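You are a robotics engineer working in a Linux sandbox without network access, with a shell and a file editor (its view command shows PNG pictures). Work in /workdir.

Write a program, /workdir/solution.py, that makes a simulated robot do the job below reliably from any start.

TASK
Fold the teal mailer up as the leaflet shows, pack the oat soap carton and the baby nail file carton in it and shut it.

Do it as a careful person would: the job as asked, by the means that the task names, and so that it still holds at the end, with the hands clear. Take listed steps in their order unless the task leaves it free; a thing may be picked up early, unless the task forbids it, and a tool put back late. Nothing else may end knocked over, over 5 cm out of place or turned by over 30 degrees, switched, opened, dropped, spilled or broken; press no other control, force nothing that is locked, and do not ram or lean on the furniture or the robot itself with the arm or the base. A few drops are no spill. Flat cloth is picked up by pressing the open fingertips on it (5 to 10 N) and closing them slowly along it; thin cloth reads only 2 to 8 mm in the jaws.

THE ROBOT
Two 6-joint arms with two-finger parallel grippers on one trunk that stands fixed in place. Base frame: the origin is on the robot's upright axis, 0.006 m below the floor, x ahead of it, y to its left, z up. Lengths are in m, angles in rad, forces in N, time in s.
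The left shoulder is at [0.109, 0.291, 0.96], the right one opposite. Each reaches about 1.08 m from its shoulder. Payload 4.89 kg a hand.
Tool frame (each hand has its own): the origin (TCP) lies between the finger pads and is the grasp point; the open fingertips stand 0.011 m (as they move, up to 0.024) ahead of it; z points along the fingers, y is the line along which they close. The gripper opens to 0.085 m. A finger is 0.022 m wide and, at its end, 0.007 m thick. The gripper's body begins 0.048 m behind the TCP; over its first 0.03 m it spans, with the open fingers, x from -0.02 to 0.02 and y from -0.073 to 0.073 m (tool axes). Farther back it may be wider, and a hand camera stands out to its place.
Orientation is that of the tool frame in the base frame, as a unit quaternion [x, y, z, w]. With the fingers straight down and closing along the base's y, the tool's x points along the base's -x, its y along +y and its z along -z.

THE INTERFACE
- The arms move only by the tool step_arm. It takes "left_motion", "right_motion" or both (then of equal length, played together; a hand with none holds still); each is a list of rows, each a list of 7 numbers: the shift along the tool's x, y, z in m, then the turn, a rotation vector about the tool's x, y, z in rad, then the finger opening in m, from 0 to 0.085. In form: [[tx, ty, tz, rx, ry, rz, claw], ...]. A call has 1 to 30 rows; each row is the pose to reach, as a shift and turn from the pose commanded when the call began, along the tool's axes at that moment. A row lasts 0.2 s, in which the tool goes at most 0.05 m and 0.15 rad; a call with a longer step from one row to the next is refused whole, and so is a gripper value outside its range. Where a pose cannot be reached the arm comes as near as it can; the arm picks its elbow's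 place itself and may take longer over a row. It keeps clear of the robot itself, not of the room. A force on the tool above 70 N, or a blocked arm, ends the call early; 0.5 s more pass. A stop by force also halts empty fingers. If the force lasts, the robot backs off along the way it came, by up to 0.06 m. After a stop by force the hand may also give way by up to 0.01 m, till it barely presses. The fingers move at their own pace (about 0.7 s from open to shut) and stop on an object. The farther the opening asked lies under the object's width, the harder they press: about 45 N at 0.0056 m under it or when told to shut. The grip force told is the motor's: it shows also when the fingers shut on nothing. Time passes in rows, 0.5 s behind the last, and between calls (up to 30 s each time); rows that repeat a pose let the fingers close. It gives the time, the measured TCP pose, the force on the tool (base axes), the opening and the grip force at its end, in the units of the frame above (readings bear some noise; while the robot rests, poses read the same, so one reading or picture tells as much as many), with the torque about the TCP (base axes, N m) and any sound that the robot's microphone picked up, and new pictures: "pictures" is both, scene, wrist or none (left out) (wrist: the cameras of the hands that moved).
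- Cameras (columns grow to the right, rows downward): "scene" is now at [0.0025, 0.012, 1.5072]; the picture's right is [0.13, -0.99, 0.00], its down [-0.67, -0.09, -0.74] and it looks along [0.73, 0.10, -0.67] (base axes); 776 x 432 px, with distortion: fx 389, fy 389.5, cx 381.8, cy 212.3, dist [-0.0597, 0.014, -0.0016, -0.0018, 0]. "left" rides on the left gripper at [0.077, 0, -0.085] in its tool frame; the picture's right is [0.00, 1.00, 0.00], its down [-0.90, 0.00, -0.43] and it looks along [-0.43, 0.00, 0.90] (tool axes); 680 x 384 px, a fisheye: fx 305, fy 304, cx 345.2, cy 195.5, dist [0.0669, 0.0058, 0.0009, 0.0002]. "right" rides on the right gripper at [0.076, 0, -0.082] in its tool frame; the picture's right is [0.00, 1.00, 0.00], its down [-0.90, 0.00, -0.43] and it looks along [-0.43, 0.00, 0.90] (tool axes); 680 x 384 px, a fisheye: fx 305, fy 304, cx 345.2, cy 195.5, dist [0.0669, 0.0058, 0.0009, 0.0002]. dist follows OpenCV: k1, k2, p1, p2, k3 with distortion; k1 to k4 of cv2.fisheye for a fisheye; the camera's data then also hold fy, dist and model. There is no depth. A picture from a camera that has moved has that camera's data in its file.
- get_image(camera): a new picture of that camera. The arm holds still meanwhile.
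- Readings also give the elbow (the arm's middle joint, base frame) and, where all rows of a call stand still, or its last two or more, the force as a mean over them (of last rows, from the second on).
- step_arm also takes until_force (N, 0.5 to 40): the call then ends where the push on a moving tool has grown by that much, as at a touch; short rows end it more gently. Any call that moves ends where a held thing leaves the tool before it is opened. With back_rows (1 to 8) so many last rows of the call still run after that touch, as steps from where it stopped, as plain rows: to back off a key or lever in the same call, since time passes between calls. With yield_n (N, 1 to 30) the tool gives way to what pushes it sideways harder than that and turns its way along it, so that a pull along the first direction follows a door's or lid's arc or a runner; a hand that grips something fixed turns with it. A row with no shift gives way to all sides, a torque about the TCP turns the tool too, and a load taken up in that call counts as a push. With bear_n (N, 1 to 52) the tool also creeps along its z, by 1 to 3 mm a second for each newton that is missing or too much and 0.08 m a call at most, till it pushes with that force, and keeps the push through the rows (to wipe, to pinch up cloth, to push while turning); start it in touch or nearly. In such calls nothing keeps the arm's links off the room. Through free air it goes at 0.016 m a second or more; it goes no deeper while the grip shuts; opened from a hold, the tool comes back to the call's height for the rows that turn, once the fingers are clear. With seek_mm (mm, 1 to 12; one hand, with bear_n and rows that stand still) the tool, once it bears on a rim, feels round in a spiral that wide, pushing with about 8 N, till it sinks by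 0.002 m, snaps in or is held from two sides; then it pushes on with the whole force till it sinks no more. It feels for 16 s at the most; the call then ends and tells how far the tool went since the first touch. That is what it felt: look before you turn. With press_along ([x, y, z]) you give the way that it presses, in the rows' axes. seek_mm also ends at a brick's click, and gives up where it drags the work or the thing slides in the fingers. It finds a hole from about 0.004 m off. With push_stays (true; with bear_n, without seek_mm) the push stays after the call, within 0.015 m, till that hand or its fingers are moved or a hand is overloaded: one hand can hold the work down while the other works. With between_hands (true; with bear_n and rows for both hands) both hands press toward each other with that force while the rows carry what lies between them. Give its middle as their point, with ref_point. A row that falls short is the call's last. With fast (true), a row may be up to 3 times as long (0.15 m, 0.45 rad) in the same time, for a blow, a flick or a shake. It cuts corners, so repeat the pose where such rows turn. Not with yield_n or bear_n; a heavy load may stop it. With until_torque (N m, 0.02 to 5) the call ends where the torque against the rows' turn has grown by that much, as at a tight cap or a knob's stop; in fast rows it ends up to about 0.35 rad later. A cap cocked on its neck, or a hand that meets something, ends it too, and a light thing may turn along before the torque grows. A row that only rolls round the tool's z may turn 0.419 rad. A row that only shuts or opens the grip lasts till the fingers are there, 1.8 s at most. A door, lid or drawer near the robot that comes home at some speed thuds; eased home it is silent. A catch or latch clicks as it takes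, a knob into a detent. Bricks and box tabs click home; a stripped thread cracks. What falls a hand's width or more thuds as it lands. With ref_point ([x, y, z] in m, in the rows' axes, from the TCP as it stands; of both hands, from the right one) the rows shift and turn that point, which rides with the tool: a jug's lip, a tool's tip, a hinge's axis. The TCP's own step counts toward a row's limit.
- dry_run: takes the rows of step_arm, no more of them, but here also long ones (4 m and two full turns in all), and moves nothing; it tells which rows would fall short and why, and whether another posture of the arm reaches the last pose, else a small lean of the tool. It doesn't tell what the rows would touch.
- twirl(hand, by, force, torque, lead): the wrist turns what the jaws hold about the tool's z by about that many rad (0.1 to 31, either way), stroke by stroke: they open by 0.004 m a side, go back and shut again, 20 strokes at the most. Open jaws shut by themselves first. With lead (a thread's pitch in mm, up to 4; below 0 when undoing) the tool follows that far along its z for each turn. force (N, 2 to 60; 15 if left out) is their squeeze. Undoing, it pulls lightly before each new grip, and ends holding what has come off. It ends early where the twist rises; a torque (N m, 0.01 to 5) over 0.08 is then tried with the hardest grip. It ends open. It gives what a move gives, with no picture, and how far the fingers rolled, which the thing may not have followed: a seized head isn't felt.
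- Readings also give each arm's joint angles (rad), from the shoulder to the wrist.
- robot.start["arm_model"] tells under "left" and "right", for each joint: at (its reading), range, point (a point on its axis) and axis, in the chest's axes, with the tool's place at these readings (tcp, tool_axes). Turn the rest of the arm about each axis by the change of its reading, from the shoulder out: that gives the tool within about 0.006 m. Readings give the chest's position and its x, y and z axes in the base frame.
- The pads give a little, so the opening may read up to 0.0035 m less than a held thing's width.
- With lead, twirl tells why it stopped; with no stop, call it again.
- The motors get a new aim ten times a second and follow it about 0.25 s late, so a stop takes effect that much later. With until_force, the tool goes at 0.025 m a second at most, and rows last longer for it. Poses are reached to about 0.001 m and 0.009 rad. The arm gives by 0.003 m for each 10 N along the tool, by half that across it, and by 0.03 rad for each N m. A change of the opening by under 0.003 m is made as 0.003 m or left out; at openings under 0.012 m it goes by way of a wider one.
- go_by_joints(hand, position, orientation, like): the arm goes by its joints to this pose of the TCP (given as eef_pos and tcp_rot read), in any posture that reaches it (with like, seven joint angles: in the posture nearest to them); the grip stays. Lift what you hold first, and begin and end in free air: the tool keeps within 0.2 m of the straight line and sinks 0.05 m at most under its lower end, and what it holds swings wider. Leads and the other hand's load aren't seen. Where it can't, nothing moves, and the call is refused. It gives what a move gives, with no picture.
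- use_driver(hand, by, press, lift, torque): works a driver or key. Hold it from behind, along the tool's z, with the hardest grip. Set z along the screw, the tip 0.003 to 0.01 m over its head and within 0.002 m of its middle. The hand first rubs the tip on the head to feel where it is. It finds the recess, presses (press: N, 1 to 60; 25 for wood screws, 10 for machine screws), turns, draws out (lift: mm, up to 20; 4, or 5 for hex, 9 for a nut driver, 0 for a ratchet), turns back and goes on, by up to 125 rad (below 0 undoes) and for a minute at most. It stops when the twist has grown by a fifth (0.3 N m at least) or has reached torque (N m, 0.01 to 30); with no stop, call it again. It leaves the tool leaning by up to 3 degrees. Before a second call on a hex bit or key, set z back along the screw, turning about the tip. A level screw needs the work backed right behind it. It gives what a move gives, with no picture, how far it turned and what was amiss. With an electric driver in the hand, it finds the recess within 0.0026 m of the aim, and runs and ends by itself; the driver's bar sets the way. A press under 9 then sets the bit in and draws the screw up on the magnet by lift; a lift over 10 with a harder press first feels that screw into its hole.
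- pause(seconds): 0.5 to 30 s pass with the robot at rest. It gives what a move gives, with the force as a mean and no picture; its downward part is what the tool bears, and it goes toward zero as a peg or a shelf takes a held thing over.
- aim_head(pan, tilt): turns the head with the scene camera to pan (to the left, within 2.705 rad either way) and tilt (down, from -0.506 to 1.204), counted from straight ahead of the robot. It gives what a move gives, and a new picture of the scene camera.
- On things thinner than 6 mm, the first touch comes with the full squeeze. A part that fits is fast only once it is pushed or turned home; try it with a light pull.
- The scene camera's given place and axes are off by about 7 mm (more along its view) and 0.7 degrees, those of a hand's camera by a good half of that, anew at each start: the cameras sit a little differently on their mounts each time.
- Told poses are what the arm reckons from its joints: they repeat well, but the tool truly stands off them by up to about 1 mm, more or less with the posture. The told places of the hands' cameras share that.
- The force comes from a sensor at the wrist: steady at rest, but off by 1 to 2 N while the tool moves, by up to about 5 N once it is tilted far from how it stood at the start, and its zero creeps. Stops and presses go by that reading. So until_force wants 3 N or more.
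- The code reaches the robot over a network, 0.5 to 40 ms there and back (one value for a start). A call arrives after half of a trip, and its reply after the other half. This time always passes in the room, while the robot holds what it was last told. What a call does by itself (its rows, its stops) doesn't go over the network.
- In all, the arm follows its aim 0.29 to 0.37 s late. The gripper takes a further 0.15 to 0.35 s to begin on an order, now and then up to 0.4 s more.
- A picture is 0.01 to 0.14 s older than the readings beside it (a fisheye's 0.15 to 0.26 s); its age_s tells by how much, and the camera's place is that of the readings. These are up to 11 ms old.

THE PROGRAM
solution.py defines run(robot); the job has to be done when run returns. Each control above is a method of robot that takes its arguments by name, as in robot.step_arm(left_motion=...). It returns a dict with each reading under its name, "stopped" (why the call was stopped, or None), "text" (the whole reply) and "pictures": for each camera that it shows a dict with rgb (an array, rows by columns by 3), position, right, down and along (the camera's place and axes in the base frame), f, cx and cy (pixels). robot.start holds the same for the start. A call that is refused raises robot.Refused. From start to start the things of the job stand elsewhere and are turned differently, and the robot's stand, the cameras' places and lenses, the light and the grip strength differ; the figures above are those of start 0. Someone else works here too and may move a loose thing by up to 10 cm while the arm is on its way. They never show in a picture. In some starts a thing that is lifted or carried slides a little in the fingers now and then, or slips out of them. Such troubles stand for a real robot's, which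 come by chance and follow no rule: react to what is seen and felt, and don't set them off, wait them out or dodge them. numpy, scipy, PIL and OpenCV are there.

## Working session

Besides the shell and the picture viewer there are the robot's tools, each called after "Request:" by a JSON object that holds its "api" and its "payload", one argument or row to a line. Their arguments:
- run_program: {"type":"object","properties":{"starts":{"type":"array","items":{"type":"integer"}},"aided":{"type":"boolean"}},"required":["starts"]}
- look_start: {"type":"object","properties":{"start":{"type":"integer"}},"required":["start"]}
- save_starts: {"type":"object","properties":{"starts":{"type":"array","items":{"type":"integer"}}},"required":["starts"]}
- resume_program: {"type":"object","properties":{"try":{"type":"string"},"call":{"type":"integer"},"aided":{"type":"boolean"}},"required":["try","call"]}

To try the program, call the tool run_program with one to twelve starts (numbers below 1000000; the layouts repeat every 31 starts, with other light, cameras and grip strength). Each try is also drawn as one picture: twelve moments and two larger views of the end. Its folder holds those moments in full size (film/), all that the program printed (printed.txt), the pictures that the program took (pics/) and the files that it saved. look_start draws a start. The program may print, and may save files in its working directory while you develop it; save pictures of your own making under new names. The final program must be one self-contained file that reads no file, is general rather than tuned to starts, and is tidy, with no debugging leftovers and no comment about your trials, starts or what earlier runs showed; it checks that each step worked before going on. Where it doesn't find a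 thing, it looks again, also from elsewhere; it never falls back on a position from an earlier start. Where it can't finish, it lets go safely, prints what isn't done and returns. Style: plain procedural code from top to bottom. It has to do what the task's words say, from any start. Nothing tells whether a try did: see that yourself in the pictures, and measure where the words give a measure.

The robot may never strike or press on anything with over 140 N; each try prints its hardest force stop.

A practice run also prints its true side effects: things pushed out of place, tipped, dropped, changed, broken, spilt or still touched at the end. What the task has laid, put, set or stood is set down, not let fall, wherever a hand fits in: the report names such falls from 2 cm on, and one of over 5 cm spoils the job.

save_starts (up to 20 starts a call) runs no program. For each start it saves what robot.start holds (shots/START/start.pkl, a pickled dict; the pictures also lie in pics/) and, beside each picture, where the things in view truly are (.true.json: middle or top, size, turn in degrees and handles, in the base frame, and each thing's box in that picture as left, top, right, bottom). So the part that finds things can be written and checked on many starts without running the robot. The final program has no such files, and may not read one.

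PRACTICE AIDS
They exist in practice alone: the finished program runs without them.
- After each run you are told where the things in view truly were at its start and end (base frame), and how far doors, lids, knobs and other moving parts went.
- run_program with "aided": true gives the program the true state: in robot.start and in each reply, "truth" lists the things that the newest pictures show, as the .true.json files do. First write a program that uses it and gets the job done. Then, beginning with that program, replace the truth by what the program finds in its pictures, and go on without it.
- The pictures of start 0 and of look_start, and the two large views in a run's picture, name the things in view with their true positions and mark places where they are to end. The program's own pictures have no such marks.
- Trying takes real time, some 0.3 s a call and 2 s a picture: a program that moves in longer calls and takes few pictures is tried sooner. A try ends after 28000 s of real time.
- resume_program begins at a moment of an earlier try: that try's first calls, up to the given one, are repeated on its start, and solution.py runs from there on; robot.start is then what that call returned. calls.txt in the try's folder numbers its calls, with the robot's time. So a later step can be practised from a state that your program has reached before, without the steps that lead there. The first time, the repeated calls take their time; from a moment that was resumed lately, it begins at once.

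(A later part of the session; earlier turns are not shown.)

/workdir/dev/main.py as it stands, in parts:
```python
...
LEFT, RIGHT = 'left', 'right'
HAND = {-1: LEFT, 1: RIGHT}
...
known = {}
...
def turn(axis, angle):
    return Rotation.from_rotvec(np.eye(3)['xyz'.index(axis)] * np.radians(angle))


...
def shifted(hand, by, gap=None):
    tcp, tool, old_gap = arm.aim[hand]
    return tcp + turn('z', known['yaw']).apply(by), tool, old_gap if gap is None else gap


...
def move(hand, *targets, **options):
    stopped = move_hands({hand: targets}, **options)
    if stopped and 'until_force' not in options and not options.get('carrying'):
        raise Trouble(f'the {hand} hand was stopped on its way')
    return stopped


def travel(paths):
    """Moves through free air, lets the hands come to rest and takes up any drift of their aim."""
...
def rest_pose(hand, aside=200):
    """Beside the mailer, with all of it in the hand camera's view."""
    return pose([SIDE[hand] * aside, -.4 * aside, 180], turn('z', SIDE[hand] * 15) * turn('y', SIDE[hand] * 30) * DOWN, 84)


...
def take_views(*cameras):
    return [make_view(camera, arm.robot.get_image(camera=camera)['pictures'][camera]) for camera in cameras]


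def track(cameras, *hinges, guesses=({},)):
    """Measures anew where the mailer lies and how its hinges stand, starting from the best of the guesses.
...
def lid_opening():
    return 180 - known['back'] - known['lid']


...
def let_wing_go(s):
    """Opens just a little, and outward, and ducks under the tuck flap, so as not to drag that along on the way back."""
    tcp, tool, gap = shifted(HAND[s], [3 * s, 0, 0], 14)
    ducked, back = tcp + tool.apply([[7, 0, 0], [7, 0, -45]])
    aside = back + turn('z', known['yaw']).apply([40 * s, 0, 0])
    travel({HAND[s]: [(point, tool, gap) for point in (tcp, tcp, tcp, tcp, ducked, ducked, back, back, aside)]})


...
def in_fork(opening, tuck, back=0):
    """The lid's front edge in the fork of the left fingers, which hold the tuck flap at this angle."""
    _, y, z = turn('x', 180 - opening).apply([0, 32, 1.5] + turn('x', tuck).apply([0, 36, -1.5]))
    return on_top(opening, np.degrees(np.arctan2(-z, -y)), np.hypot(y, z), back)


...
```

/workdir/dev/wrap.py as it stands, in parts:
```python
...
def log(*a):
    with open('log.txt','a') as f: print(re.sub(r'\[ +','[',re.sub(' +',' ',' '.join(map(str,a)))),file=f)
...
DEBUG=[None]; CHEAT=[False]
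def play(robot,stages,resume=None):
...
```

```bash
cd /workdir && cat src/60_fold.py src/90_run.py; cat full.py dev/wrap.py; cat lg.py
```

```text
# ---------------------------------------------------------------- folding the walls

def hold_floor(hand):
    """Holds the floor down from this hand's side, clear of the other side's wall."""
    s = SIDE[hand]
    hold_down(hand, [s * 40, 0, 0], turn('y', s * 17) * pointing(-UP, [s, 0, 0]))


def pad_under(s, hinge, a, r, lean, gap=44):
    """The outer pad's end under a flap on this side, which stands at the angle a, r from a point on its hinge."""
    point = np.add(hinge, [r * cosd(a) + 1.5 * sind(a), 0, 1.5 + r * sind(a) - 1.5 * cosd(a)]) * [s, 1, 1]
    return pose(point, turn('y', s * lean) * DOWN, gap, (0, -s * gap / 2, 0))


def set_flap_ajar(s, hinge, length, name):
    """Lifts a flat flap by the pad's friction on its cut edge till it stays ajar. Gives its hinge at the height felt."""
    hand, pivot = HAND[s], np.array(hinge)
    for push in (11, 11, 14, 17, None):
        if known[name] > 9:
            return pivot
        if not push:
            raise Trouble(f'the {name} flap could not be lifted')
        tcp, tool, gap = pad_under(s, hinge, 0, length + 8, 8)
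        travel({hand: [(tcp + z * UP, tool, gap) for z in (40, 9)]})
        idle, r = force(hand), length - 3.5
        touch_down(hand, (tcp - 10 * UP, tool, gap))
        pivot = hinge + (where(hand, (0, -s * gap / 2, 0)) - 1.5) * UP
        for angles in ((0,), (0,), (0, .7, 1.4, 2.2, 3, 4.5, 6.5, 9), (12, 15, 18, 21), (25, 29, 33), (39, 45, 52)):
            move(hand, *[pad_under(s, pivot, a, r - a / 25, 8 + a / 4) for a in angles], step=42 if any(angles) else 3)
            felt = (force(hand) - idle) @ [s * cosd(angles[-1]), 0, sind(angles[-1])]
            r -= np.clip((push - felt) / 3, -3, 3.5)
            if not any(angles):
                pivot[2] += np.clip(((force(hand) - idle)[2] - 3) / 3.3, -1.2, 1.2)
            elif felt < 2:
                break
        move(hand, *[arm.aim[hand]] * 10, pad_under(s, pivot, angles[-1], length + 15, 20))
        travel({hand: [pad_under(s, pivot, 35, length + 45, 30)]})
        known[name] = 18 if felt >= 2 else 1
        track([hand, 'scene'], name)


def get_under_flap(s, hinge, length):
    travel({HAND[s]: [pad_under(s, hinge, 30, length + 40, 45), pad_under(s, hinge, 10, length + 17, 45)]})
    move(HAND[s], *[pad_under(s, hinge, a, length + 15, 45) for a in (7, 5, 4, 3)],
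         pad_under(s, hinge, 4, length - 14, 45), step=12)


def fold_back_wall():
    """Swings the lid, and the back wall with it, over by the left wing, so far that the wall's crease stays."""
    w, d, h = known['wide'], known['deep'], known['high']
    wing, along = 53, 52

    def carry(wall, lid, gap=0, depth=22):
        spot = [11.6 - w - depth * cosd(wing), along, depth * sind(wing)]
        point = [0, d, 1.5] + turn('x', wall).apply([0, h, 0]) + turn('x', lid).apply(spot)
        return pose(point, turn('x', lid) * turn('y', wing - 90) * DOWN, gap)

    def swing(*stages, wait):
        way = [angles for leg in zip(stages, stages[1:]) for angles in np.linspace(*leg, 12)]
        if move_hands({LEFT: [carry(*angles) for angles in way]}, wait=wait):
            way = way[np.argmin([np.linalg.norm(carry(*angles)[0] - measured(LEFT)[0]) for angles in way]):]
            known.update(back=way[0][0], lid=way[0][1] - way[0][0])
            bear_down(RIGHT, 36)
            track(CAMERAS, 'back', 'lid')
            move(LEFT, *[carry(*angles) for angles in way], step=3, wait=wait)
        known.update(back=way[-1][0], lid=way[-1][1] - way[-1][0])

    # The blank turns away from the hand that lifts the wing unless it is held in line with that hand's push.
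    hinge, holder = [w - 11.6, d + h + 66.5, 0], turn('z', 35) * turn('x', 30) * DOWN
    y = next((y for y in range(170, 0, -10) if spare_reach(RIGHT, pose([45, y, 110], holder)) > 20), 0)
    hold_down(RIGHT, [45, y, 0], holder)
    track([LEFT, 'scene'])
    pivot = set_flap_ajar(-1, hinge, 54.8, 'left wing')
    lift_off(RIGHT)
    hold_down(RIGHT, [0, -15, 0], holder, (45, 18))
    track([LEFT, 'scene'])
    hinge[1] = pivot[1] = d + h + along
    get_under_flap(-1, pivot, 54.8)
    move(LEFT, *[pad_under(-1, hinge, a, r, 45) for a, r in ((20, 39), (35, 35), (45, 22))],
         *[pad_under(-1, hinge, wing, 22, 90 - wing, gap) for gap in (44, 36, 28, 20, 12)], carry(0, 0), step=12, wait=4)
    if not 1 < measured(LEFT)[2] < 6:
        raise Trouble('the left wing could not be pinched')
    known['left wing'] = wing
    track(CAMERAS)
    along = where(LEFT)[1] - d - h
    # Bending both creases at once would pry the jaws apart, so first the wall's is broken and then the lid's.
    swing((0, 0), (82, 72), wait=5)
    for _ in range(3):
        track(CAMERAS, 'back', 'lid')
        swing((80, 60), (35, 0), (66, -4), wait=2)
        track(CAMERAS, 'back', 'lid')
        swing((66, -4), (112, 41), (135, 63), wait=17)
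        pried_apart = measured(LEFT)[2] > 5.5
        swing((135, 63), (80, 50), wait=2)
        if not pried_apart:
            break
    travel({LEFT: [*[carry(80, 50, 50, depth) for depth in (26, 26, 85)], rest_pose(LEFT)]})
    withdraw(RIGHT)
    known.update({'back': 66, 'lid': -30, 'left wing': 27})
    track(CAMERAS, 'back', 'lid', 'left wing')
    if known['back'] < 54:
        raise Trouble('the back crease did not stay folded')


def fold_front_wall():
    """Pushes the front wall up and over, from under the table's edge, while the left hand holds the floor."""
    d, h = known['deep'], known['high']

    def under(a, r):
        point = [65, -d - r * cosd(a) - 1.5 * sind(a), 1.5 + r * sind(a) - 1.5 * cosd(a)]
        return pose(point, turn('x', 45) * DOWN, 0, (-11, 0, 0))

    travel({RIGHT: [under(35, h + 70), under(-8, h + 30), under(-14, h - 4)]})
    move(RIGHT, under(0, h - 6), under(12, h - 10), *[under(a, h - 15) for a in np.linspace(24, 134, 16)], wait=20)
    travel({RIGHT: [under(a, h - 13) for a in range(120, 50, -15)] + [under(50, h + 50), rest_pose(RIGHT)]})
    known['front'] = 74
    track(CAMERAS, 'front')


def fold_ear(s, wall):
    """Bends an ear of the front or back wall far inward, so that it springs back to about square."""
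    hand, end, tool = HAND[s], 1 if wall == 'back' else -1, turn('y', s * 45) * DOWN
    w, d, raised = known['wide'], known['deep'], turn('x', end * known[wall])

    def against(a, clear=0):
        normal = raised.apply([s * sind(a), 0, -cosd(a)])
        point = [s * (w - 3.3), end * d, 1.5] + raised.apply([s * 40 * cosd(a), end * 32, 40 * sind(a)])
        spot = np.clip(3 * tool.inv().apply(normal), -1, 1) * [-11, -7, 0]
        return pose(point + (1.5 + clear) * normal, tool, 0, spot)

    tcp, *rest = against(0, 10)
    travel({hand: [(tcp + turn('z', known['yaw']).apply(by), *rest) for by in ([s * 40, 0, 60], [s * 40, 0, 10], [0, 0, 0])]})
    move(hand, *[against(a) for a in np.linspace(0, 145, 16)], wait=20)
    travel({hand: [against(a) for a in np.linspace(145, 70, 6)] + [pose([s * (w + 70), 0, 75], tool, 60)]})
    known[f'{hand} {wall} ear'] = 82
    track(CAMERAS, wall, f'{hand} {wall} ear')


def fold_until(hinge, least, fold, *arguments):
    for _ in range(3):
        fold(*arguments)
        if known[hinge] > least:
            return
    raise Trouble(f'the {hinge} crease did not stay folded')


def fold_walls_and_ears():
    fold_back_wall()
    hold_down(LEFT, [-45, 18, 0], DOWN)
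    track([RIGHT, 'scene'])
    fold_until('front', 45, fold_front_wall)
    for wall in ('front', 'back'):
        fold_until(f'right {wall} ear', 60, fold_ear, 1, wall)
    withdraw(LEFT, RIGHT)
    hold_floor(RIGHT)
    track([LEFT, 'scene'])
    for wall in ('front', 'back'):
        fold_until(f'left {wall} ear', 60, fold_ear, -1, wall)


def raise_side(s):
    """Creases the outer side wall by standing it up together with the flap that hangs on it."""
    hand, w, h = HAND[s], known['wide'], known['high']
    pivot = set_flap_ajar(s, [w + h + 3.7, 0, 0], h + 1.5, f'{hand} inner')
    get_under_flap(s, pivot, h + 1.5)
    stages = np.linspace((6, h + 52, 45), (92, h + 40, 10), 12)
    move(hand, *[pad_under(s, [w, 0, 0], *stage) for stage in stages], wait=12)
    travel({hand: [pad_under(s, [w, 0, 0], *stage) for stage in (
        (75, h + 44, 15), (55, h + 48, 25), (55, h + 105, 25), (40, h + 110, 25))]})
    known.update({f'{hand} outer': 36, f'{hand} inner': 20})
    track([hand, 'scene'], f'{hand} outer', f'{hand} inner')


def square_walls(push, narrowest):
    """Presses on the right ears and draws them together. Tells whether that stood the front and back wall upright."""
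    tool, x, h = pointing(-UP, [1, 0, 0]), known['wide'] + 2.2, known['high']
    tool = lean_for_reach(RIGHT, [x, 0, h + 30], tool, 'y') * tool

    def ridge(gap):
        return np.sqrt((h + 3) ** 2 - (52 - gap / 2) ** 2)

    lift_off(RIGHT)
    travel({RIGHT: [shifted(RIGHT, 45 * UP), pose([x, 0, h + 30], tool, 84)]})
    known.update(front=69, back=62)
    track(CAMERAS)
    travel({RIGHT: [pose([x, 0, h + 13], tool, 84)]})
    idle = force(RIGHT)
    touch_down(RIGHT, pose([x, 0, h - 12], tool, 84))
    y, z = 0, where(RIGHT)[2] - push / 3.3 - ridge(84)
    for gap in range(78, narrowest - 1, -6):
        move(RIGHT, shifted(RIGHT, 0 * UP, gap), pose([x, y, z + ridge(gap)], tool, gap), wait=2)
        felt = force(RIGHT) - idle
        y, z = y + np.clip(felt[1] / 8, -1, 1), z + np.clip((felt[2] - push) / 5, -1.5, 1.5)
    track(CAMERAS, 'left outer', guesses=[dict(front=front, back=back) for front, back in product((90, 78, 66), repeat=2)])
    return min(known['front'], known['back']) > 82


def on_inner(outer, inner, r):
    """The spot (|X|, Z) on an inner wall, r from its hinge; the outer and the inner wall stand at these angles to the table."""
    length = known['high'] + 6.5
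    return np.array([known['wide'] + length * cosd(outer) + r * cosd(inner) + 1.5 * sind(inner),
                     1.5 + length * sind(outer) + r * sind(inner) - 1.5 * cosd(inner)])


def upper_pad(s, spot, lean, gap):
    return pose([s * spot[0], ROLL_AT, spot[1]], turn('y', s * lean) * DOWN, gap, (0, s * gap / 2, 0))


def roll_inner_wall(s):
    """One finger rolls the inner wall over the ears while the other backs the outer wall. If it jams, they back out."""
    hand, bend = HAND[s], max(28, known[f'{HAND[s]} inner'] + 3)
    way_in = [upper_pad(s, on_inner(8, a, r), 46, 14) for a, r in ((45, 115), (20, 85), (24, 48))]
    way = [upper_pad(s, on_inner(a, a + bend, 48), 54, min(60, 1.5 * a)) for a in range(16, 89, 8) if a + bend < 130]
    travel({hand: way_in})
    move(hand, *way, step=15)
    idle = force(hand)[2]
    for inner, r, below in ((135, 46, 7), (150, 44, 13), (165, 42, 20), (180, 40, 21), (190, 39, 22), (200, 39, 23),
                            (210, 38, 25), (220, 38, 27), (230, 38, 29), (240, 38, 30), (250, 38, 30)):
        spot = on_inner(90, inner, r)
        across = spot - [known['wide'] + 2.7, known['high'] - below]
        way.append(upper_pad(s, spot, np.degrees(np.arctan2(across[1], -across[0])), np.hypot(*across)))
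        move(hand, way[-1], step=5, wait=1)
        if force(hand)[2] - idle > 14:
            break
    else:
        tool = lean_for_reach(hand, [s * known['wide'], ROLL_AT, 32], DOWN, 'x') * DOWN
        move(hand, pose([s * (known['wide'] - 3.5), ROLL_AT, 32], tool, 9), wait=4)
        if measured(hand)[2] < 24:
            move(hand, pose([s * (known['wide'] - 4.3), ROLL_AT, 32], tool, 15), wait=2)
            return True
    move(hand, *way[::-1], *way_in[::-1], step=15)
    known.update({f'{hand} outer': 36, f'{hand} inner': 60})
    track(CAMERAS, f'{hand} outer', f'{hand} inner')
    return False


def roll_side(s):
    """Rolls a side until its double wall stands between the pads. The first side needs the walls held upright."""
    for push, narrowest in ((11, 30), (13, 48), (15, 36), (17, 48), (17, 36)):
        if (known['locked'] or square_walls(push, narrowest)) and roll_inner_wall(s):
            return
    raise Trouble(f'the {HAND[s]} inner wall could not be rolled in')


def seat_side(s, hardest):
    """The pads keep the tabs over their slots while the palm presses the ridge down. Tells whether they clicked."""
    hand, x, top = HAND[s], s * (known['wide'] - 3.5), known['high'] - 41

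    def astride(depth, gap):
        return pose([x, ROLL_AT + 4, top - depth], turn('x', 38) * DOWN, gap)

    arm.heard, gap = '', 8.5
    move(hand, astride(-6, 15), *[astride(0, 15)] * 2, *[astride(0, gap)] * 4, step=10)
    x = where(hand)[0]
    for depth in range(12, 50, 4):
        push, clicked = np.linalg.norm(force(hand)), 'click' in arm.heard
        pressed_home = clicked and gap > 10 and push > 37
        if pressed_home or push > hardest:
            break
        if (clicked or push > 40) and gap < 10:
            # The jaws bind on the wall as it widens. They open to the outside, as the inner pad still guides the tabs.
            x, gap = x + s * 1.5, 12
        stopped = move_hands({hand: [astride(depth + 7 * (push > 62), gap)]}, step=6, wait=3 * int(clicked or push > 40))
        if stopped or push > 62:
            break
    move_hands({hand: [astride(0, gap)]}, wait=1)
    return 'click' in arm.heard


def fold_side(s):
    hand = HAND[s]
    fold_until(f'{hand} outer', 18, raise_side, s)
    roll_side(s)
    if not any(seat_side(s, hardest) for hardest in (57, 57, 70, 70, 70)):
        raise Trouble(f'the {hand} tabs did not click')
    lift_off(HAND[-s])
    move(hand, *[shifted(hand, 0 * UP, 30)] * 3, shifted(hand, [0, -36, 70], 30))
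    withdraw(LEFT, RIGHT)
    known['locked'] += [f'{hand} {part}' for part in ('outer', 'top', 'inner', 'front ear', 'back ear')]
    known.update(dict.fromkeys(known['locked'], 90), front=88, back=88)
    track(CAMERAS, 'lid', 'left wing')


def fold_sides():
    fold_side(-1)
    hold_floor(LEFT)
    track([RIGHT, 'scene'])
    known['tray touched'] = tray_clearance(finger_room()[:3]) < 10
    fold_side(1)


# ---------------------------------------------------------------- the job

def push_tray_back():
    """The light tray follows a finger that catches its rim, or a carton that is drawn along it; spread fingers push it back."""
    for pushes_left in (2, 1, 0) if known['tray touched'] else ():
        clear_view(RIGHT)
        tray = find_tray(*take_views('scene'), known['edge'])
        if tray is None or not 22 < np.linalg.norm((tray - known['tray']).mean(0)) < 160:
            return
        if not pushes_left:
            raise Trouble('the tray did not slide back to its place')
        here, home = (to_mailer([*corners.mean(0), known['z'] + 4]) for corners in (tray, known['tray']))
        way = unit(home - here)
        rim = min(r for r in range(140) if cv2.pointPolygonTest(tray, to_room(here - r * way)[:2].tolist(), False) < 0)
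        start, tool = here - (rim + 30) * way, pointing(-UP, -way)
        travel({RIGHT: [pose(start + z * UP, tool, 50) for z in (130, 80)]})
        move(RIGHT, pose(start, tool, 50), pose(home - (rim + 8) * way, tool, 50), until_force=6)
        travel({RIGHT: [shifted(RIGHT, 12 * UP - 8 * way), shifted(RIGHT, 110 * UP - 8 * way)]})


def let_go():
    """Opens each hand a little and backs it off along its fingers."""
    for hand in (LEFT, RIGHT):
        tcp, tool, gap = arm.aim[hand]
        gap = min(84, gap + 15)
        try:
            move_hands({hand: [(tcp, tool, gap)] * 3 + [(tcp + 30 * UP - tool.apply(70 * UP), tool, gap)]}, step=15)
        except arm.robot.Refused as refusal:
            print(f'The {hand} hand could not be backed off: {refusal}')


def run(robot):
    begin(robot)
    steps = [(lay_blank_ready, 'laying the blank ready'),
             (fold_walls_and_ears, 'folding the front and back wall with their ears'),
             (fold_sides, 'rolling and locking the side walls'),
             (pack_cartons, 'packing both cartons'),
             (fold_lid_flaps, "folding the lid's flaps"),
             (shut_lid, 'shutting the lid'),
             (push_tray_back, 'seeing that the tray is in its place')]
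    for index, (step, _) in enumerate(steps):
        try:
            step()
        except (Trouble, robot.Refused) as trouble:
            let_go()
            print(f'Stopped: {trouble}. Not done: {", ".join(words for _, words in steps[index:])}.')
            return
    print('The mailer is folded, packed and shut.')
import sys; sys.path.insert(0,'/workdir/dev')
from wrap import *
from main import *
def walls():
    DEBUG[0]="scene"; fold_back_wall()
def home():
    DEBUG[0]='scene'; shut_lid()
STAGES=[("place",lay_blank_ready),("walls",fold_walls_and_ears),('sides',fold_sides),('pack',pack_cartons),('flaps',fold_lid_flaps),('home',home),('tray',push_tray_back)]
def run(robot):
    play(robot,STAGES)
"""dev wrapper: logs every call against the truth, stores views, checkpoints between stages"""
import sys,pickle,re,time,os,traceback; sys.path.insert(0,'/workdir/dev')
import numpy as np, cv2, main as m
from main import arm, known
np.set_printoptions(precision=1,suppress=True,linewidth=200)
def log(*a):
    with open('log.txt','a') as f: print(re.sub(r'\[ +','[',re.sub(' +',' ',' '.join(map(str,a)))),file=f)
def key(n):
    n=n.replace('teal mailer ','').replace('wall top','top').replace(' wall','').replace('lid wing','wing').replace(' flap','')
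    return n
def ab(k): return ''.join(w[0] for w in k.split()) if ' ' in k else k
class Proxy:
    def __init__(s,robot): s.r=robot; s.start=robot.start; s.Refused=robot.Refused; s.n=0; s.T={}; s.seen={}; s.note(robot.start); s.lastM=None
    def note(s,r):
        s.new=[t for t in (r.get('truth') or []) if isinstance(t,dict)]
        s.T.update({t['name']:t for t in s.new})
    def changes(s):
        o=[]
        for t in s.new:
            if 'now' in t and abs(t['now']-s.seen.get(t['name'],0))>=2: s.seen[t['name']]=t['now']; o.append(f"{ab(key(t['name']))}={t['now']:.0f}")
            if t['name']=='teal mailer' and 'x' in known:
                e=np.r_[m.to_mailer(np.array(t['centre'])*1000)-[0,0,1.5],(t['yaw']-known['yaw']+180)%360-180,t['tilt']]
                if s.lastM is None or abs(e-s.lastM).max()>.7: s.lastM=e; o.append(f'M{e}')
            if 'carton' in t['name'] or 'tray' in t['name']:
                e=np.r_[np.array(t['centre'])*1000,t['yaw'],t.get('tilt',0)]; old=s.seen.setdefault(t['name'],e)
                if abs(e-old).max()>2.5 and 'x' in known: s.seen[t['name']]=e; o.append(f"{t['name'].split()[-2]}{np.r_[m.to_mailer(e[:3]),(e[3]-known['yaw']+90)%180-90,e[4]]}")
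        return ' '.join(o)
    def step_arm(s,**k):
        hands=[h for h in ('left','right') if h+'_motion' in k]
        r=s.r.step_arm(**k,**({'pictures':DEBUG[0]} if DEBUG[0] else {})); s.n+=1; s.note(r); arm.now=r
        f=sys._getframe(1)
        while f.f_code.co_name in ('move','move_hands','travel','touch_down'): f=f.f_back
        ex=[re.sub(r'; the commanded.*|approached as far as the arm can','',l)[:170] for l in r['text'].split('\n') if (l.split(':')[0] not in r or l.startswith('stopped') or 'hear' in l or 'out of reach' in l) and 'as much as was asked' not in l and not l.startswith('pic')]
        log(s.n,f"{f.f_code.co_name}:{f.f_lineno}",*[f"{h[0]}{m.where(h)} F{m.force(h)} g{r[h+'_finger_gap']*1000:.1f}/{r[h+'_finger_force']}" for h in hands if 'x' in known],*[f"H{np.linalg.norm(m.force(h)):.0f}" for h in ('left','right') if h not in hands and 'x' in known and np.linalg.norm(m.force(h))>20],'STOP' if r['stopped'] else '',*ex,s.changes())
        return r
    def get_image(s,camera):
        r=s.r.get_image(camera=camera); s.n+=1; s.note(r); p=r['pictures'][camera]
        pickle.dump(dict(camera=camera,pic=dict(p,rgb=cv2.imencode('.png',p['rgb'])[1]),now={k:v for k,v in arm.now.items() if k!='pictures'},truth=s.new,known=dict(known),model=arm.model),open(f'v{s.n:03d}.pkl','wb'))
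        c=s.changes()
        if c: log(s.n,'see',c)
        return r
    def __getattr__(s,name):
        def f(**k): s.n+=1; log(s.n,name,k if name!='dry_run' else ''); return getattr(s.r,name)(**k)
        return f
DEBUG=[None]; CHEAT=[False]
def play(robot,stages,resume=None):
    px=Proxy(robot); t0=time.time()
    if resume:
        px.n,k,arm.aim,arm.model,st=pickle.load(open(f'/workdir/runs/{resume[0]}/s{resume[1]:03d}.pkl','rb')); known.clear(); known.update({'packed':[],**k}); known.setdefault('locked',[h for h in m.HINGES[4:] if 'wing' not in h]*int(known['right top']>45)); known.update(dict.fromkeys(known['locked'],90)); arm.robot=px; px.start=st; arm.now={**st,**robot.start}
    else: m.begin(px)
    if hasattr(m,'track') and not hasattr(m,'track0'):
        m.track0=m.track
        def track(*a,**k):
            px=arm.robot; px.T={n:t for n,t in px.T.items() if 'now' not in t}; q=m.track0(*a,**k); px.lastM=None; T={key(n):t['now'] for n,t in px.T.items() if 'now' in t}; px.new=[t for t in px.T.values() if t['name']=='teal mailer']
            log(px.n,'TRACK','%.2f'%np.divide(*m.agreement(q,known)[::-1]),px.changes(),*[f"{ab(h)} {known[h]:.0f}/{T.get(h,np.nan):.0f}" for h in m.HINGES if h not in known['locked'] and abs(known[h]-T.get(h,known[h]))>4])
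            if CHEAT[0]:
                known.update({h:T[h] for h in m.HINGES if h in T and known[h]}); t=px.T['teal mailer']; known.update(x=t['centre'][0]*1000,y=t['centre'][1]*1000) if abs(px.lastM[:2]).max()>1.5 else 0
            return q
        m.track=track
        fc,sb=m.find_carton,m.slid_by
        def find(v,n):
            c=fc(v,n); t=arm.robot.T.get(n)
            log('FIND',v['camera'],n[:4],c and m.foot_of(c)[:2],c and 'w%.1f'%c['wide'],c and t and np.r_[c['x']-t['centre'][0]*1000,c['y']-t['centre'][1]*1000,(c['yaw']-t['yaw']+90)%180-90,c['wide']-t['size'][0]*1000,c['long']-t['size'][1]*1000]); return c
        def slid(*a): r=sb(*a); log('SLID',r); return r
        m.find_carton,m.slid_by=find,slid
    for name,f in stages:
        pickle.dump((px.n,dict(known),arm.aim,arm.model,{k:v for k,v in {**px.start,**arm.now}.items() if k!='pictures'}),open(f's{px.n:03d}.pkl','wb'))
        log(f'== {name} @{px.n} t={arm.now["time_s"]:.0f} real={time.time()-t0:.0f}')
        try: f()
        except Exception as e:
            log('FAILED',name,repr(e) if isinstance(e,m.Trouble) else traceback.format_exc()[-900:]); m.take_views('scene','left','right'); return
    pickle.dump((px.n,dict(known),arm.aim,arm.model,{k:v for k,v in {**px.start,**arm.now}.items() if k!='pictures'}),open(f's{px.n:03d}.pkl','wb'))
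    log(f'== END @{px.n} t={arm.now["time_s"]:.0f} real={time.time()-t0:.0f}')
import sys,re,glob
# lg.py RUNGLOB [from-stage] : short log (keeps first and last line of a run of calls from the same source line); -s = stages, tracks and trouble only
short='-s' in sys.argv; A=[a for a in sys.argv[1:] if a!='-s']
for f in sorted((glob.glob(f'/workdir/runs/{A[0]}/log.txt') or glob.glob(f'/workdir/runs/{A[0]}*/log.txt'))):
    L=open(f).read().split('\n'); print('#',f.split('/')[-2])
    if len(A)>1: L=L[next((i for i,l in enumerate(L) if re.match('(== )?'+A[1]+r'\b',l)),len(L)):]
    if len(A)>2: L=L[:next((i for i,l in enumerate(L) if re.match('(== )?'+A[2]+r'\b',l)),len(L))]
    k=[(re.findall(r'^\d+ (\w+:\d+)',l) or [i])[0] for i,l in enumerate(L)]; out=[]
    for i,l in enumerate(L):
        if short:
            if re.match(r'\d+ \w+:\d+|\d+ see',l) and not re.search('of reach|crack|thud|blocked',l) or re.fullmatch(r'\d+ TRACK [\d.]+ M\[[^]]*\] ?',l) or l.startswith('FIND') and 'None' not in l: continue
        elif 0<i<len(L)-1 and k[i-1]==k[i]==k[i+1] and not re.search('STOP|heard',l): continue
        out.append(re.sub(r'(\d)\.(?=[] ])',r'\1',l)[:200])
    print('\n'.join(out[:110]))
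```

```bash
cd /workdir && python3 lg.py 088_start1007 flaps | cut -c1-220; echo; python3 lg.py 087_start407 home | head -24; echo; python3 lg.py 084_start1007 home | head -24
```

```text
# 088_start1007
== flaps @307 t=543 real=1310
310 TRACK 0.04 M[1.6 -1.2 1.7 0.1 0 ]
311 pinch_wing:1379 l[-148 107.7 175.2] F[0 0.2 0 ] g64.4/0.1 
313 TRACK 0.06 M[0.7 -1.6 1.7 0.2 0 ]
314 pinch_wing:1381 l[-108.7 85.5 122.6] F[-0.2 -0.5 2.9] g3.1/61.0 M[-1.2 -0.4 1.7 0.2 0 ] lw=25 lid=-38
315 swing_lid:1404 l[-108.6 44.8 128.5] F[-0.7 2.1 4.3] g3.1/61.1 M[0.3 4.4 1.7 1.2 0 ] soap[-34.7 16 14.2 1.2 0 ] file[31.8 17.3 13.2 1.2 0 ] lid=-1
316 pinch_wing:1379 r[153 42.2 181.6] F[0.3 -0.7 -1.5] g64.7/0.0 
318 TRACK 0.04 M[2.1 -1.2 1.7 -0.1 0 ]
319 pinch_wing:1381 r[111 50.4 125.8] F[-1.9 -1 -1.9] g3.1/60.9 M[3.2 -0.3 1.7 0.9 0 ] rw=12
320 let_wing_go:1395 l[-179.1 27.5 157.7] F[-0.5 0.9 -1.2] g14.0/0.0 M[-3.5 10.6 1.7 -7.1 0 ] soap[-36.6 27.8 14.2 -7.1 0 ] file[29.7 18.6 13.2 -7.1 0 ] rw=4 lw=28
321 fold_tuck_flap:1417 l[57.2 89.7 218.2] F[-0.2 0.6 -0.5] g0.0/53.2 M[-4.2 12.7 1.7 -9.1 0 ] soap[-37.3 30.9 14.2 -8.1 0 ]
322 fold_tuck_flap:1418 l[57.1 9.7 171.7] F[-0.8 1.7 3.4] g0.0/54.4 M[1.5 1.9 1.7 -1.1 0 ] soap[-32.2 15.2 14.2 -1.1 0 ] file[34.1 13 13.2 -1.1 0 ] rw=11 tuck=98
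323 fold_tuck_flap:1419 l[-169.9 29.7 245 ] F[-0.8 -0.1 -0.3] g64.1/0.1 M[-5 14.8 1.7 -9.1 0 ] soap[-36 32.8 14.2 -9.1 0 ] file[29 20.7 13.2 -9.1 0 ] rw=2 tuck=55
325 TRACK 0.05 M[0.4 -1.4 1.7 0.2 0 ]
326 pinch_wing:1379 l[-147.3 22.5 180.7] F[-0.5 1 -1 ] g64.1/0.0 M[-0.6 0.6 1.7 -0.8 0 ] soap[-34.2 14.3 14.2 -0.8 0 ]
328 TRACK 0.05 M[-0.9 -0.8 1.7 0.2 0 ]
329 pinch_wing:1381 l[-108.8 43.5 126.5] F[-1.6 0.7 -0.4] g2.8/61.5 M[-0.9 0.2 1.7 -0.8 0 ]
330 swing_lid:1404 l[-80.4 38.7 130.8] F[-3.1 0.7 4.1] g2.8/61.4 r[80.3 38.3 129.6] F[1.8 -0.2 2.8] g2.8/61.0 rw=93 lw=95 lid=-10
332 swing_lid:1404 l[-79.9 -3 97.4] F[-2.8 1 -0.1] g3.1/61.5 r[80.9 -3 97.5] F[-0.2 0.8 4.6] g3.1/61.3 M[0.3 1.3 1.7 -0.8 0 ] soap[-33.4 13.5 14.2 -0.8 0 ] file[32.8 11.1 13.2 -0.8 0 ] lid=36
== home @332 t=598 real=1522
333 let_wing_go:1395 l[-120.3 -47.3 104 ] F[-1 1.8 -2.6] g14.0/0.1 M[-0.6 0.3 1.7 -0.8 0 ] lw=87
334 take_lid_in_fork:1465 l[-200.9 -79.7 179.9] F[0.1 -0.7 -0.5] g84.3/0.1 M[-0.6 -0.7 1.7 -0.8 0 ]
336 TRACK 0.05 M[-1.1 -0.9 1.7 -0 0 ]
337 take_lid_in_fork:1468 l[0.5 -8.5 165.9] F[-0 -0 -0.3] g57.1/0.1 
338 take_lid_in_fork:1469 l[9.2 -15.3 140.2] F[-3.5 0.3 4.7] g57.7/1.4 M[-0.1 -1.9 1.7 1 0 ] soap[-34 9.8 14.2 1 0 ] tuck=70
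339 let_wing_go:1395 r[119.6 -46.3 103.7] F[-4.2 -0.8 -2.7] g14.0/1.6 M[35.2 -4.4 1.7 -8 0 ] soap[2 12.3 14.2 -8 0 ] file[67.8 2.8 13.2 -8 0 ] tuck=74 rw=87
340 pin_mailer:1476 r[155.4 4.9 134.2] F[-2.4 3.5 31.5] g3.9/61.1 M[30.7 -26.8 1.7 12 0 ] soap[-3.9 -19.2 14.2 12 0 ] file[62.4 -6.5 13.2 13 0 ] tuck=112 lid=22 rw=22 lw=78 ri=85
341 pin_mailer:1476 r[161.6 -1.2 124.8] F[0.9 -2 53.6] g4.8/63.5 M[28 -31 14.7 17 8 ] soap[-3.2 -28.2 32.2 18 8 ] file[59.5 -7.8 21.2 17 8 ] tuck=135 rw=46 rt=94
344 see M[-0.9 -12 14.7 8.5 8 ]
344 TRACK 0.08 M[2.6 1.1 14.7 -0.3 8 ] tuck 83/135 rw 94/46
345 hold_down:624 r[132.5 -4.9 123.2] F[-3.8 -0.4 5 ] g4.8/64.0 STOP stopped in row 3 (right hand): the force on the tool passed its limit at 85 N (the readings are from after the stop) M[-13.7 10.1 2
FAILED home Trouble('a hand was stopped on its way')
347 see M[-12.8 9.9 20.7 -3.3 12 ]
348 see M[-12.5 10.9 20.7 -3.3 12 ]


# 087_start407
== home @345 t=603 real=1443
346 let_wing_go:1389 l[-120 -44.3 110.4] F[-0.4 2.4 0.6] g14.0/0.1 M[0.6 2.7 0.1 -0.4 0 ] lw=87
347 take_lid_in_fork:1457 l[-199.8 -80 180.6] F[-0.1 -2.7 0.6] g83.6/0.1 
349 TRACK 0.06 M[-0.5 -0.4 0.1 0.1 0 ]
350 take_lid_in_fork:1460 l[0.2 -5.8 166.2] F[-0.7 -2.2 1.3] g56.8/0.0 
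351 take_lid_in_fork:1461 l[9.9 -13.2 140.7] F[-2.3 -1.5 4.4] g56.8/1.1 M[-0.4 -2.4 0.1 1.1 0 ] tuck=70
352 let_wing_go:1389 r[119.7 -46.1 110.7] F[-2.2 1.4 0.3] g14.4/1.9 M[36.7 -4.1 0.1 -10.9 0 ] soap[67.6 -1 13.6 -9.9 0 ] file[-0.4 -2.4 11.6 -7.9 0 ] rw=86
353 pin_mailer:1468 r[156.1 2 129.9] F[-4.8 -0.3 26 ] g5.6/37.0 M[34 -13.2 0.1 7.1 0 ] soap[63.5 0.9 13.6 7.1 0 ] file[-0.7 -21.5 12.6 10.1 0 ] tuck=92 rw=18 lid=29 lw=84
354 pin_mailer:1468 r[161.2 1.4 118 ] F[-2.1 -3.4 44.5] g6.4/37.9 M[26.5 0.5 8.1 5.1 5 ] soap[65.1 13.9 18.6 6.1 5 ] file[1 -12.4 21.6 8.1 5 ] tuck=78 rw=14 lid=41 lw=88 rt=96 ri=84
355 see M[26.5 1.5 8.1 5.1 5 ]
356 see M[26.5 1.5 8.1 4.1 5 ]
357 see M[-1.8 1.6 13.1 3.9 8 ] soap[37.5 13.3 20.6 5.9 8 ] file[-26.9 -12.1 28.6 6.9 8 ] tuck=74 rw=10 lid=45
357 TRACK 0.14 M[-2.3 3.5 13.1 2.9 8 ] front 97/90 back 85/91 lid 68/45 rw 94/10
358 hold_down:623 r[102.8 -4.7 53.6] F[0.2 0.3 2.6] g0.0/30.0 M[-48.6 28.2 57.1 -0.1 38 ] soap[7.9 39.1 30.6 -0.1 38 ] file[-29.3 23.2 56.6 -0.1 38 ] rw=-24 lid=85 tuck=53
359 hold_down:623 r[99.2 0.1 73.1] F[0.4 0.8 0.8] g0.0/29.5 STOP stopped in row 3 (right hand): the held thing left the tool M[-59.7 28.6 48.1 -0.1 31 ] soap[-1.1 39.6 27.6 -0.1 31 ] file[-40.4 23.6 4
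360 hold_down:623 r[99.1 0 74 ] F[0.7 0.8 -0.2] g0.0/29.7 M[-60.7 28.6 47.1 -0.1 31 ]
361 hold_down:624 r[99 0.1 57.1] F[-1.1 0.6 2.3] g0.0/29.6 M[-57.6 26.7 57.1 1.9 38 ] soap[-2.1 39.6 30.6 1.9 38 ] file[-38.3 22.7 56.6 1.9 38 ] rw=-21 lid=80
FAILED home Trouble('the fingers felt nothing under them')


# 084_start1007
== home @324 t=598 real=1720
325 let_wing_go:1370 l[-120.5 -43.9 110.2] F[-1.3 1.6 -2.6] g14.0/0.0 M[-0.3 -0 2.2 -0.9 0 ] lw=87
326 take_lid_in_fork:1438 l[-199.6 -80 180 ] F[0.1 -0.7 -0.5] g84.3/0.1 
328 TRACK 0.04 M[-0.8 -0.6 2.2 -0.2 0 ]
329 take_lid_in_fork:1441 l[0.1 -8.7 165.5] F[-0.1 -0.2 -0.3] g57.1/0.0 
330 take_lid_in_fork:1442 l[8.9 -14.5 140.6] F[-3.5 -0 6.8] g57.7/2.3 M[0.3 -1.5 2.2 0.8 0 ] tuck=69
331 let_wing_go:1370 r[120.6 -43.2 110.5] F[-0.9 -1.1 -2.4] g14.0/0.1 M[8.9 4.1 2.2 -6.2 0 ] soap[-23.2 20 14.7 -6.2 0 ] file[44.6 9.5 13.7 -6.2 0 ] tuck=59 lid=42 rw=88
332 pin_mailer:1449 r[159.2 -0.3 113.7] F[0.1 -0.4 -1.3] g0.0/53.5 M[7.9 4 2.2 -7.2 0 ]
334 TRACK 0.07 M[1.2 -0.7 2.2 -0.5 0 ] tuck 71/60 rw 94/88
335 hold_down:623 r[99.3 -0.2 74.2] F[-0.4 0.2 -1.1] g0.0/53.4 M[1.4 -1.7 2.2 -0.5 0 ]
336 hold_down:624 r[99 0.4 66.5] F[0 -0.2 0.2] g0.0/57.2 STOP 
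337 bear_down:616 r[97 1.3 65.7] F[2.4 -4.8 33.2] g0.0/56.6 M[0.2 -0.9 2.2 0.5 0 ]
338 steer_tuck_flap_in:1457 l[9.7 -21.4 131.7] F[-2.8 -1.2 2.6] g54.3/1.3 H46 tuck=78
343 steer_tuck_flap_in:1457 l[10.2 -32.8 88 ] F[-3.1 -1.8 0.8] g37.2/0.9 H46 tuck=115 lid=68
344 steer_tuck_flap_in:1460 l[10.3 -47 92.7] F[-2.3 2.5 1.5] g60.8/2.2 H46 tuck=103 lid=72
345 shut_lid:1492 l[10.6 -48.4 67.4] F[0.7 1 9.5] g61.3/2.8 H45 tuck=88 lid=91 lw=89
346 lift_off:635 l[10.2 -49.6 83.3] F[-0.3 -0.3 -0.5] g60.8/0.1 H46 
347 withdraw:643 l[-201 -79.3 179.2] F[-0.3 -0.5 -0.1] g84.8/0.0 H46 
348 lift_off:635 r[98 1.7 66.1] F[-0.2 1.5 11.6] g0.0/57.0 M[0 0.1 2.2 -0.5 0 ]
349 lift_off:635 r[97.6 -0.2 79.6] F[0.1 -0.8 -1.7] g0.0/53.9 M[1.2 -0.7 2.2 -0.5 0 ]
350 withdraw:643 r[200.2 -79.5 180.2] F[-0.1 -0.5 -1.5] g84.0/0.1 
351 lid_is_shut:1468 l[-200 20.5 50 ] F[-0.2 0.1 -1.1] g84.8/0.1 
354 TRACK 0.05 M[1.5 -0.5 2.2 -0.6 0 ]
```

```bash
cd /workdir
cat > exp_letgo.py <<'E'
import sys; sys.path.insert(0,'/workdir/dev')
from wrap import *
from main import *
def test():
    DEBUG[0]='scene'
    let_wing_go(-1)
    travel({LEFT: [rest_pose(LEFT)]})
    track([LEFT, 'scene'], 'tuck')
    known['tuck'] = max(72, known['tuck'])
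    travel({LEFT: [in_fork(lid_opening(), known['tuck'], back) for back in (65, 30)]})
    move(LEFT, in_fork(lid_opening(), known['tuck']), step=8)
    take_views('scene','left','right')
    s=1
    tcp, tool, gap = shifted(HAND[s], [3 * s, 0, 0], 14)
    log('axes',turn('z',-known['yaw']).apply(tool.apply(np.eye(3))).round(2).tolist())
    move(RIGHT,*[(tcp,tool,gap)]*4)
    take_views('scene','left','right')
    for b in (0,15,30,45,55,65):
        move(RIGHT,(tcp+tool.apply([7,0,-b]),tool,gap),wait=1)
        if b in (45,65): take_views('scene','left','right')
    back=tcp+tool.apply([7,0,-65])
    for a in (10,25,40):
        move(RIGHT,(back+turn('z', known['yaw']).apply([a * s, 0, 0]),tool,gap),wait=1)
def run(robot):
    play(robot,[('home',test)],('088_start1007',332))
E
cp exp_letgo.py solution.py
```

```text
(no output)
```

Request:
{"api": "resume_program", "payload": {
  "try": "088_start1007",
  "call": 332,
  "aided": true
}}

```text
start 1007: the program ran to its end; ended at 622 s after 28 calls; force stops 0; side effects: gift box flap is still touched; picture: runs/089_start1007/film.png
truly, at the start (base frame, m): teal mailer middle [0.642, 0.232, 0.748], turned -120.0 degrees; oat soap carton middle [0.82, -0.172, 0.76], turned 111.0 degrees; teal mailer inside top [0.645, 0.23, 0.749], turned -120.0 degrees; baby nail file carton middle [0.784, -0.078, 0.759], turned 111.0 degrees; teal mailer left wall top middle [0.722, 0.371, 0.748], turned to -0.0 degrees (shut 90.0, open 0.0); teal mailer left outer wall middle [0.704, 0.341, 0.748], turned to 0.0 degrees (shut 90.0, open 0.0); teal mailer left front ear middle [0.624, 0.375, 0.748], turned to -0.0 degrees (shut 90.0, open 0.0); teal mailer left inner wall middle [0.739, 0.401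, 0.748], turned to -0.0 degrees (shut 90.0, open 0.0); teal mailer left back ear middle [0.774, 0.289, 0.748], turned to 0.0 degrees (shut 90.0, open 0.0); teal mailer front wall middle [0.566, 0.276, 0.748], turned to -0.0 degrees (shut 90.0, open 0.0); teal mailer back wall middle [0.718, 0.188, 0.748], turned to -0.0 degrees (shut 90.0, open 0.0); teal mailer left lid wing middle [0.846, 0.237, 0.748], turned to 0.0 degrees (shut 90.0, open 0.0); teal mailer lid middle [0.793, 0.145, 0.748], turned to -0.0 degrees (shut 90.0, open 0.0); teal mailer right front ear middle [0.51, 0.176, 0.748], turned to -0.0 degrees (shut 90.0, open 0.0); teal mailer right outer wall middle [0.58, 0.124, 0.748], turned to 0.0 degrees (shut 90.0, open 0.0); teal mailer right back ear middle [0.66, 0.09, 0.748], turned to 0.0 degrees (shut 90.0, open 0.0)
truly, at the end (base frame, m): teal mailer middle [0.663, 0.24, 0.748], turned -92.0 degrees; oat soap carton middle [0.677, 0.274, 0.759], turned 88.0 degrees; teal mailer inside top [0.667, 0.24, 0.749], turned -92.0 degrees; baby nail file carton middle [0.673, 0.207, 0.758], turned 88.0 degrees; teal mailer tuck flap middle [0.622, 0.242, 0.887], turned to 67.7 degrees (shut 90.0, open 0.0); teal mailer lid middle [0.684, 0.24, 0.853], turned to 38.0 degrees (shut 90.0, open 0.0); teal mailer right lid wing middle [0.663, 0.157, 0.839], turned to 87.4 degrees (shut 90.0, open 0.0); teal mailer right front ear middle [0.629, 0.151, 0.778], turned to 89.5 degrees (shut 90.0, open 0.0); teal mailer left lid wing middle [0.668, 0.323, 0.839], turned to 87.2 degrees (shut 90.0, open 0.0); teal mailer right wall top middle [0.66, 0.15, 0.811], turned to 91.2 degrees (shut 90.0, open 0.0); teal mailer right outer wall middle [0.66, 0.147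, 0.779], turned to 89.6 degrees (shut 90.0, open 0.0); teal mailer front wall middle [0.607, 0.242, 0.779], turned to 89.5 degrees (shut 90.0, open 0.0); teal mailer left wall top middle [0.666, 0.331, 0.81], turned to 93.7 degrees (shut 90.0, open 0.0); teal mailer back wall middle [0.719, 0.239, 0.779], turned to 91.2 degrees (shut 90.0, open 0.0); teal mailer left inner wall middle [0.666, 0.327, 0.779], turned to 85.6 degrees (shut 90.0, open 0.0); teal mailer left outer wall middle [0.666, 0.334, 0.779], turned to 89.6 degrees (shut 90.0, open 0.0)
truly, parts that move: teal mailer left wall top turns from 90 (shut) to 0 (open) degrees: -0 at the start, -0.3 to 95 on the way, 93.7 at the end; teal mailer left outer wall turns from 90 (shut) to 0 (open) degrees: 0 at the start, 0 to 90.5 on the way, 89.6 at the end; teal mailer left front ear turns from 90 (shut) to 0 (open) degrees: -0 at the start, -0 to 144.4 on the way, 89.5 at the end; teal mailer left inner wall turns from 90 (shut) to 0 (open) degrees: -0 at the start, -0 to 140.6 on the way, 85.6 at the end; teal mailer left back ear turns from 90 (shut) to 0 (open) degrees: 0 at the start, -0.7 to 144.3 on the way, 89.5 at the end; teal mailer front wall turns from 90 (shut) to 0 (open) degrees: -0 at the start, -0 to 127.7 on the way, 89.5 at the end; teal mailer back wall turns from 90 (shut) to 0 (open) degrees: -0 at the start, -0 to 134.1 on the way, 91.2 at the end; teal mailer left lid wing turns from 90 (shut) to 0 (open) degrees: 0 at the start, 0 to 95.2 on the way, 87.2 at the end
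```

```bash
cd /workdir && cut -c1-230 runs/089_start1007/log.txt; cat vw.py; ls runs/089_start1007
```

```text
== home @332 t=598 real=0
333 let_wing_go:1395 l[-120.2 -47.6 104. ] F[-1. 1.8 -2.6] g14.0/0.0 M[-0.6 0.3 1.7 -0.8 0. ] rw=93 rt=91 rfe=90 ri=88 ro=90 lw=87 lt=94 lfe=90 rbe=90 lid=36 tuck=55 lo=90
334 test:7 l[-200.6 -79.8 179.6] F[-0. -0.7 -0.4] g84.3/0.0 front=90 back=91
337 test:10 l[-0.3 -8.1 165.4] F[-0.1 -0. -0.3] g57.1/0.0 M[-1. -0.1 1.7 0.1 0. ]
338 test:11 l[9.3 -14.5 140.1] F[-2.9 0.5 4.5] g57.7/0.9 M[0.1 -2.1 1.7 1.1 0. ] tuck=70
341 see li=86
axes [[-0.05, -0.31, -0.95], [-1.0, 0.04, 0.04], [0.03, 0.95, -0.31]]
342 test:16 r[82.2 -1.7 96.1] F[-1.3 -1.9 -4.5] g14.0/0.1 M[-0. -0.1 1.7 2.1 0. ] rw=87 tuck=67
346 test:19 r[81.4 -3.5 89.9] F[-1.5 -1. -2.9] g14.0/0.0 lid=38
347 test:19 r[81.9 -17.8 94.1] F[-1.3 -0.7 -2.5] g14.0/0.1 
348 test:19 r[80.8 -32.1 98.7] F[-1.1 -0.1 -2.4] g14.0/0.2 
349 test:19 r[80.3 -46.5 103.4] F[-1.2 -0.4 -2.5] g14.0/0.1 
353 test:19 r[80.3 -55.6 107. ] F[-1.5 -0.6 -2.4] g14.0/0.0 
354 test:19 r[79.5 -65.3 109.9] F[-1.1 -1.2 -2.2] g14.0/0.1 
358 test:23 r[90. -65.1 109.8] F[-1.8 -0.8 -1.8] g14.0/0.0 
359 test:23 r[105. -65. 109.8] F[-1.2 -0.9 -2.3] g14.0/0.0 
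360 test:23 r[120.4 -65.1 109.7] F[-1.2 -1.2 -2.6] g14.0/0.0 
== END @360 t=622 real=90
# vw.py RUN n n n ... : views with the model drawn in (as known at that time)
from dev.off import *
run=sorted(glob.glob(f'/workdir/runs/{sys.argv[1]}*'),key=len)[0]; tiles=[]
def draw(v,st=None):
    im=v['rgb'].copy()
    for axes,origin,outline in folded(st or known):
        p=np.concatenate([np.linspace(a,b,6) for a,b in zip(outline,np.roll(outline,-1,0))])@axes.T[:2]+origin
        cv2.polylines(im,[np.int32(project(v,p).clip(-2000,2000)*8)],True,(255,0,0),1,cv2.LINE_AA,3)
    return im
if __name__=='__main__':
    for n in sys.argv[2:]:
        v,T=load(f'{run}/v{abs(int(n)):03d}.pkl'); im=draw(v) if int(n)>0 else v['rgb'].copy()
        if v['camera']=='scene':
            c=np.int32(project(v,to_room([0,30,50]))).clip([170,96],[776-170,432-96]); im=cv2.resize(im[c[1]-96:c[1]+96,c[0]-170:c[0]+170],None,fx=2,fy=2,interpolation=cv2.INTER_CUBIC)
        cv2.putText(im,f"{n} {v['camera']}",(5,18),0,.6,(255,255,0),2); tiles.append(im)
    tile(tiles,2)
calls.txt
film
film.png
log.txt
pics
printed.txt
s332.pkl
s360.pkl
solution.py
v335.pkl
v336.pkl
v339.pkl
v340.pkl
v341.pkl
v343.pkl
v344.pkl
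v345.pkl
v350.pkl
v351.pkl
v352.pkl
v355.pkl
v356.pkl
v357.pkl
```

```bash
cd /workdir && python3 vw.py 089_start1007 -343 -345 -350 -352 -355 -357
```

```text
(no output)
```

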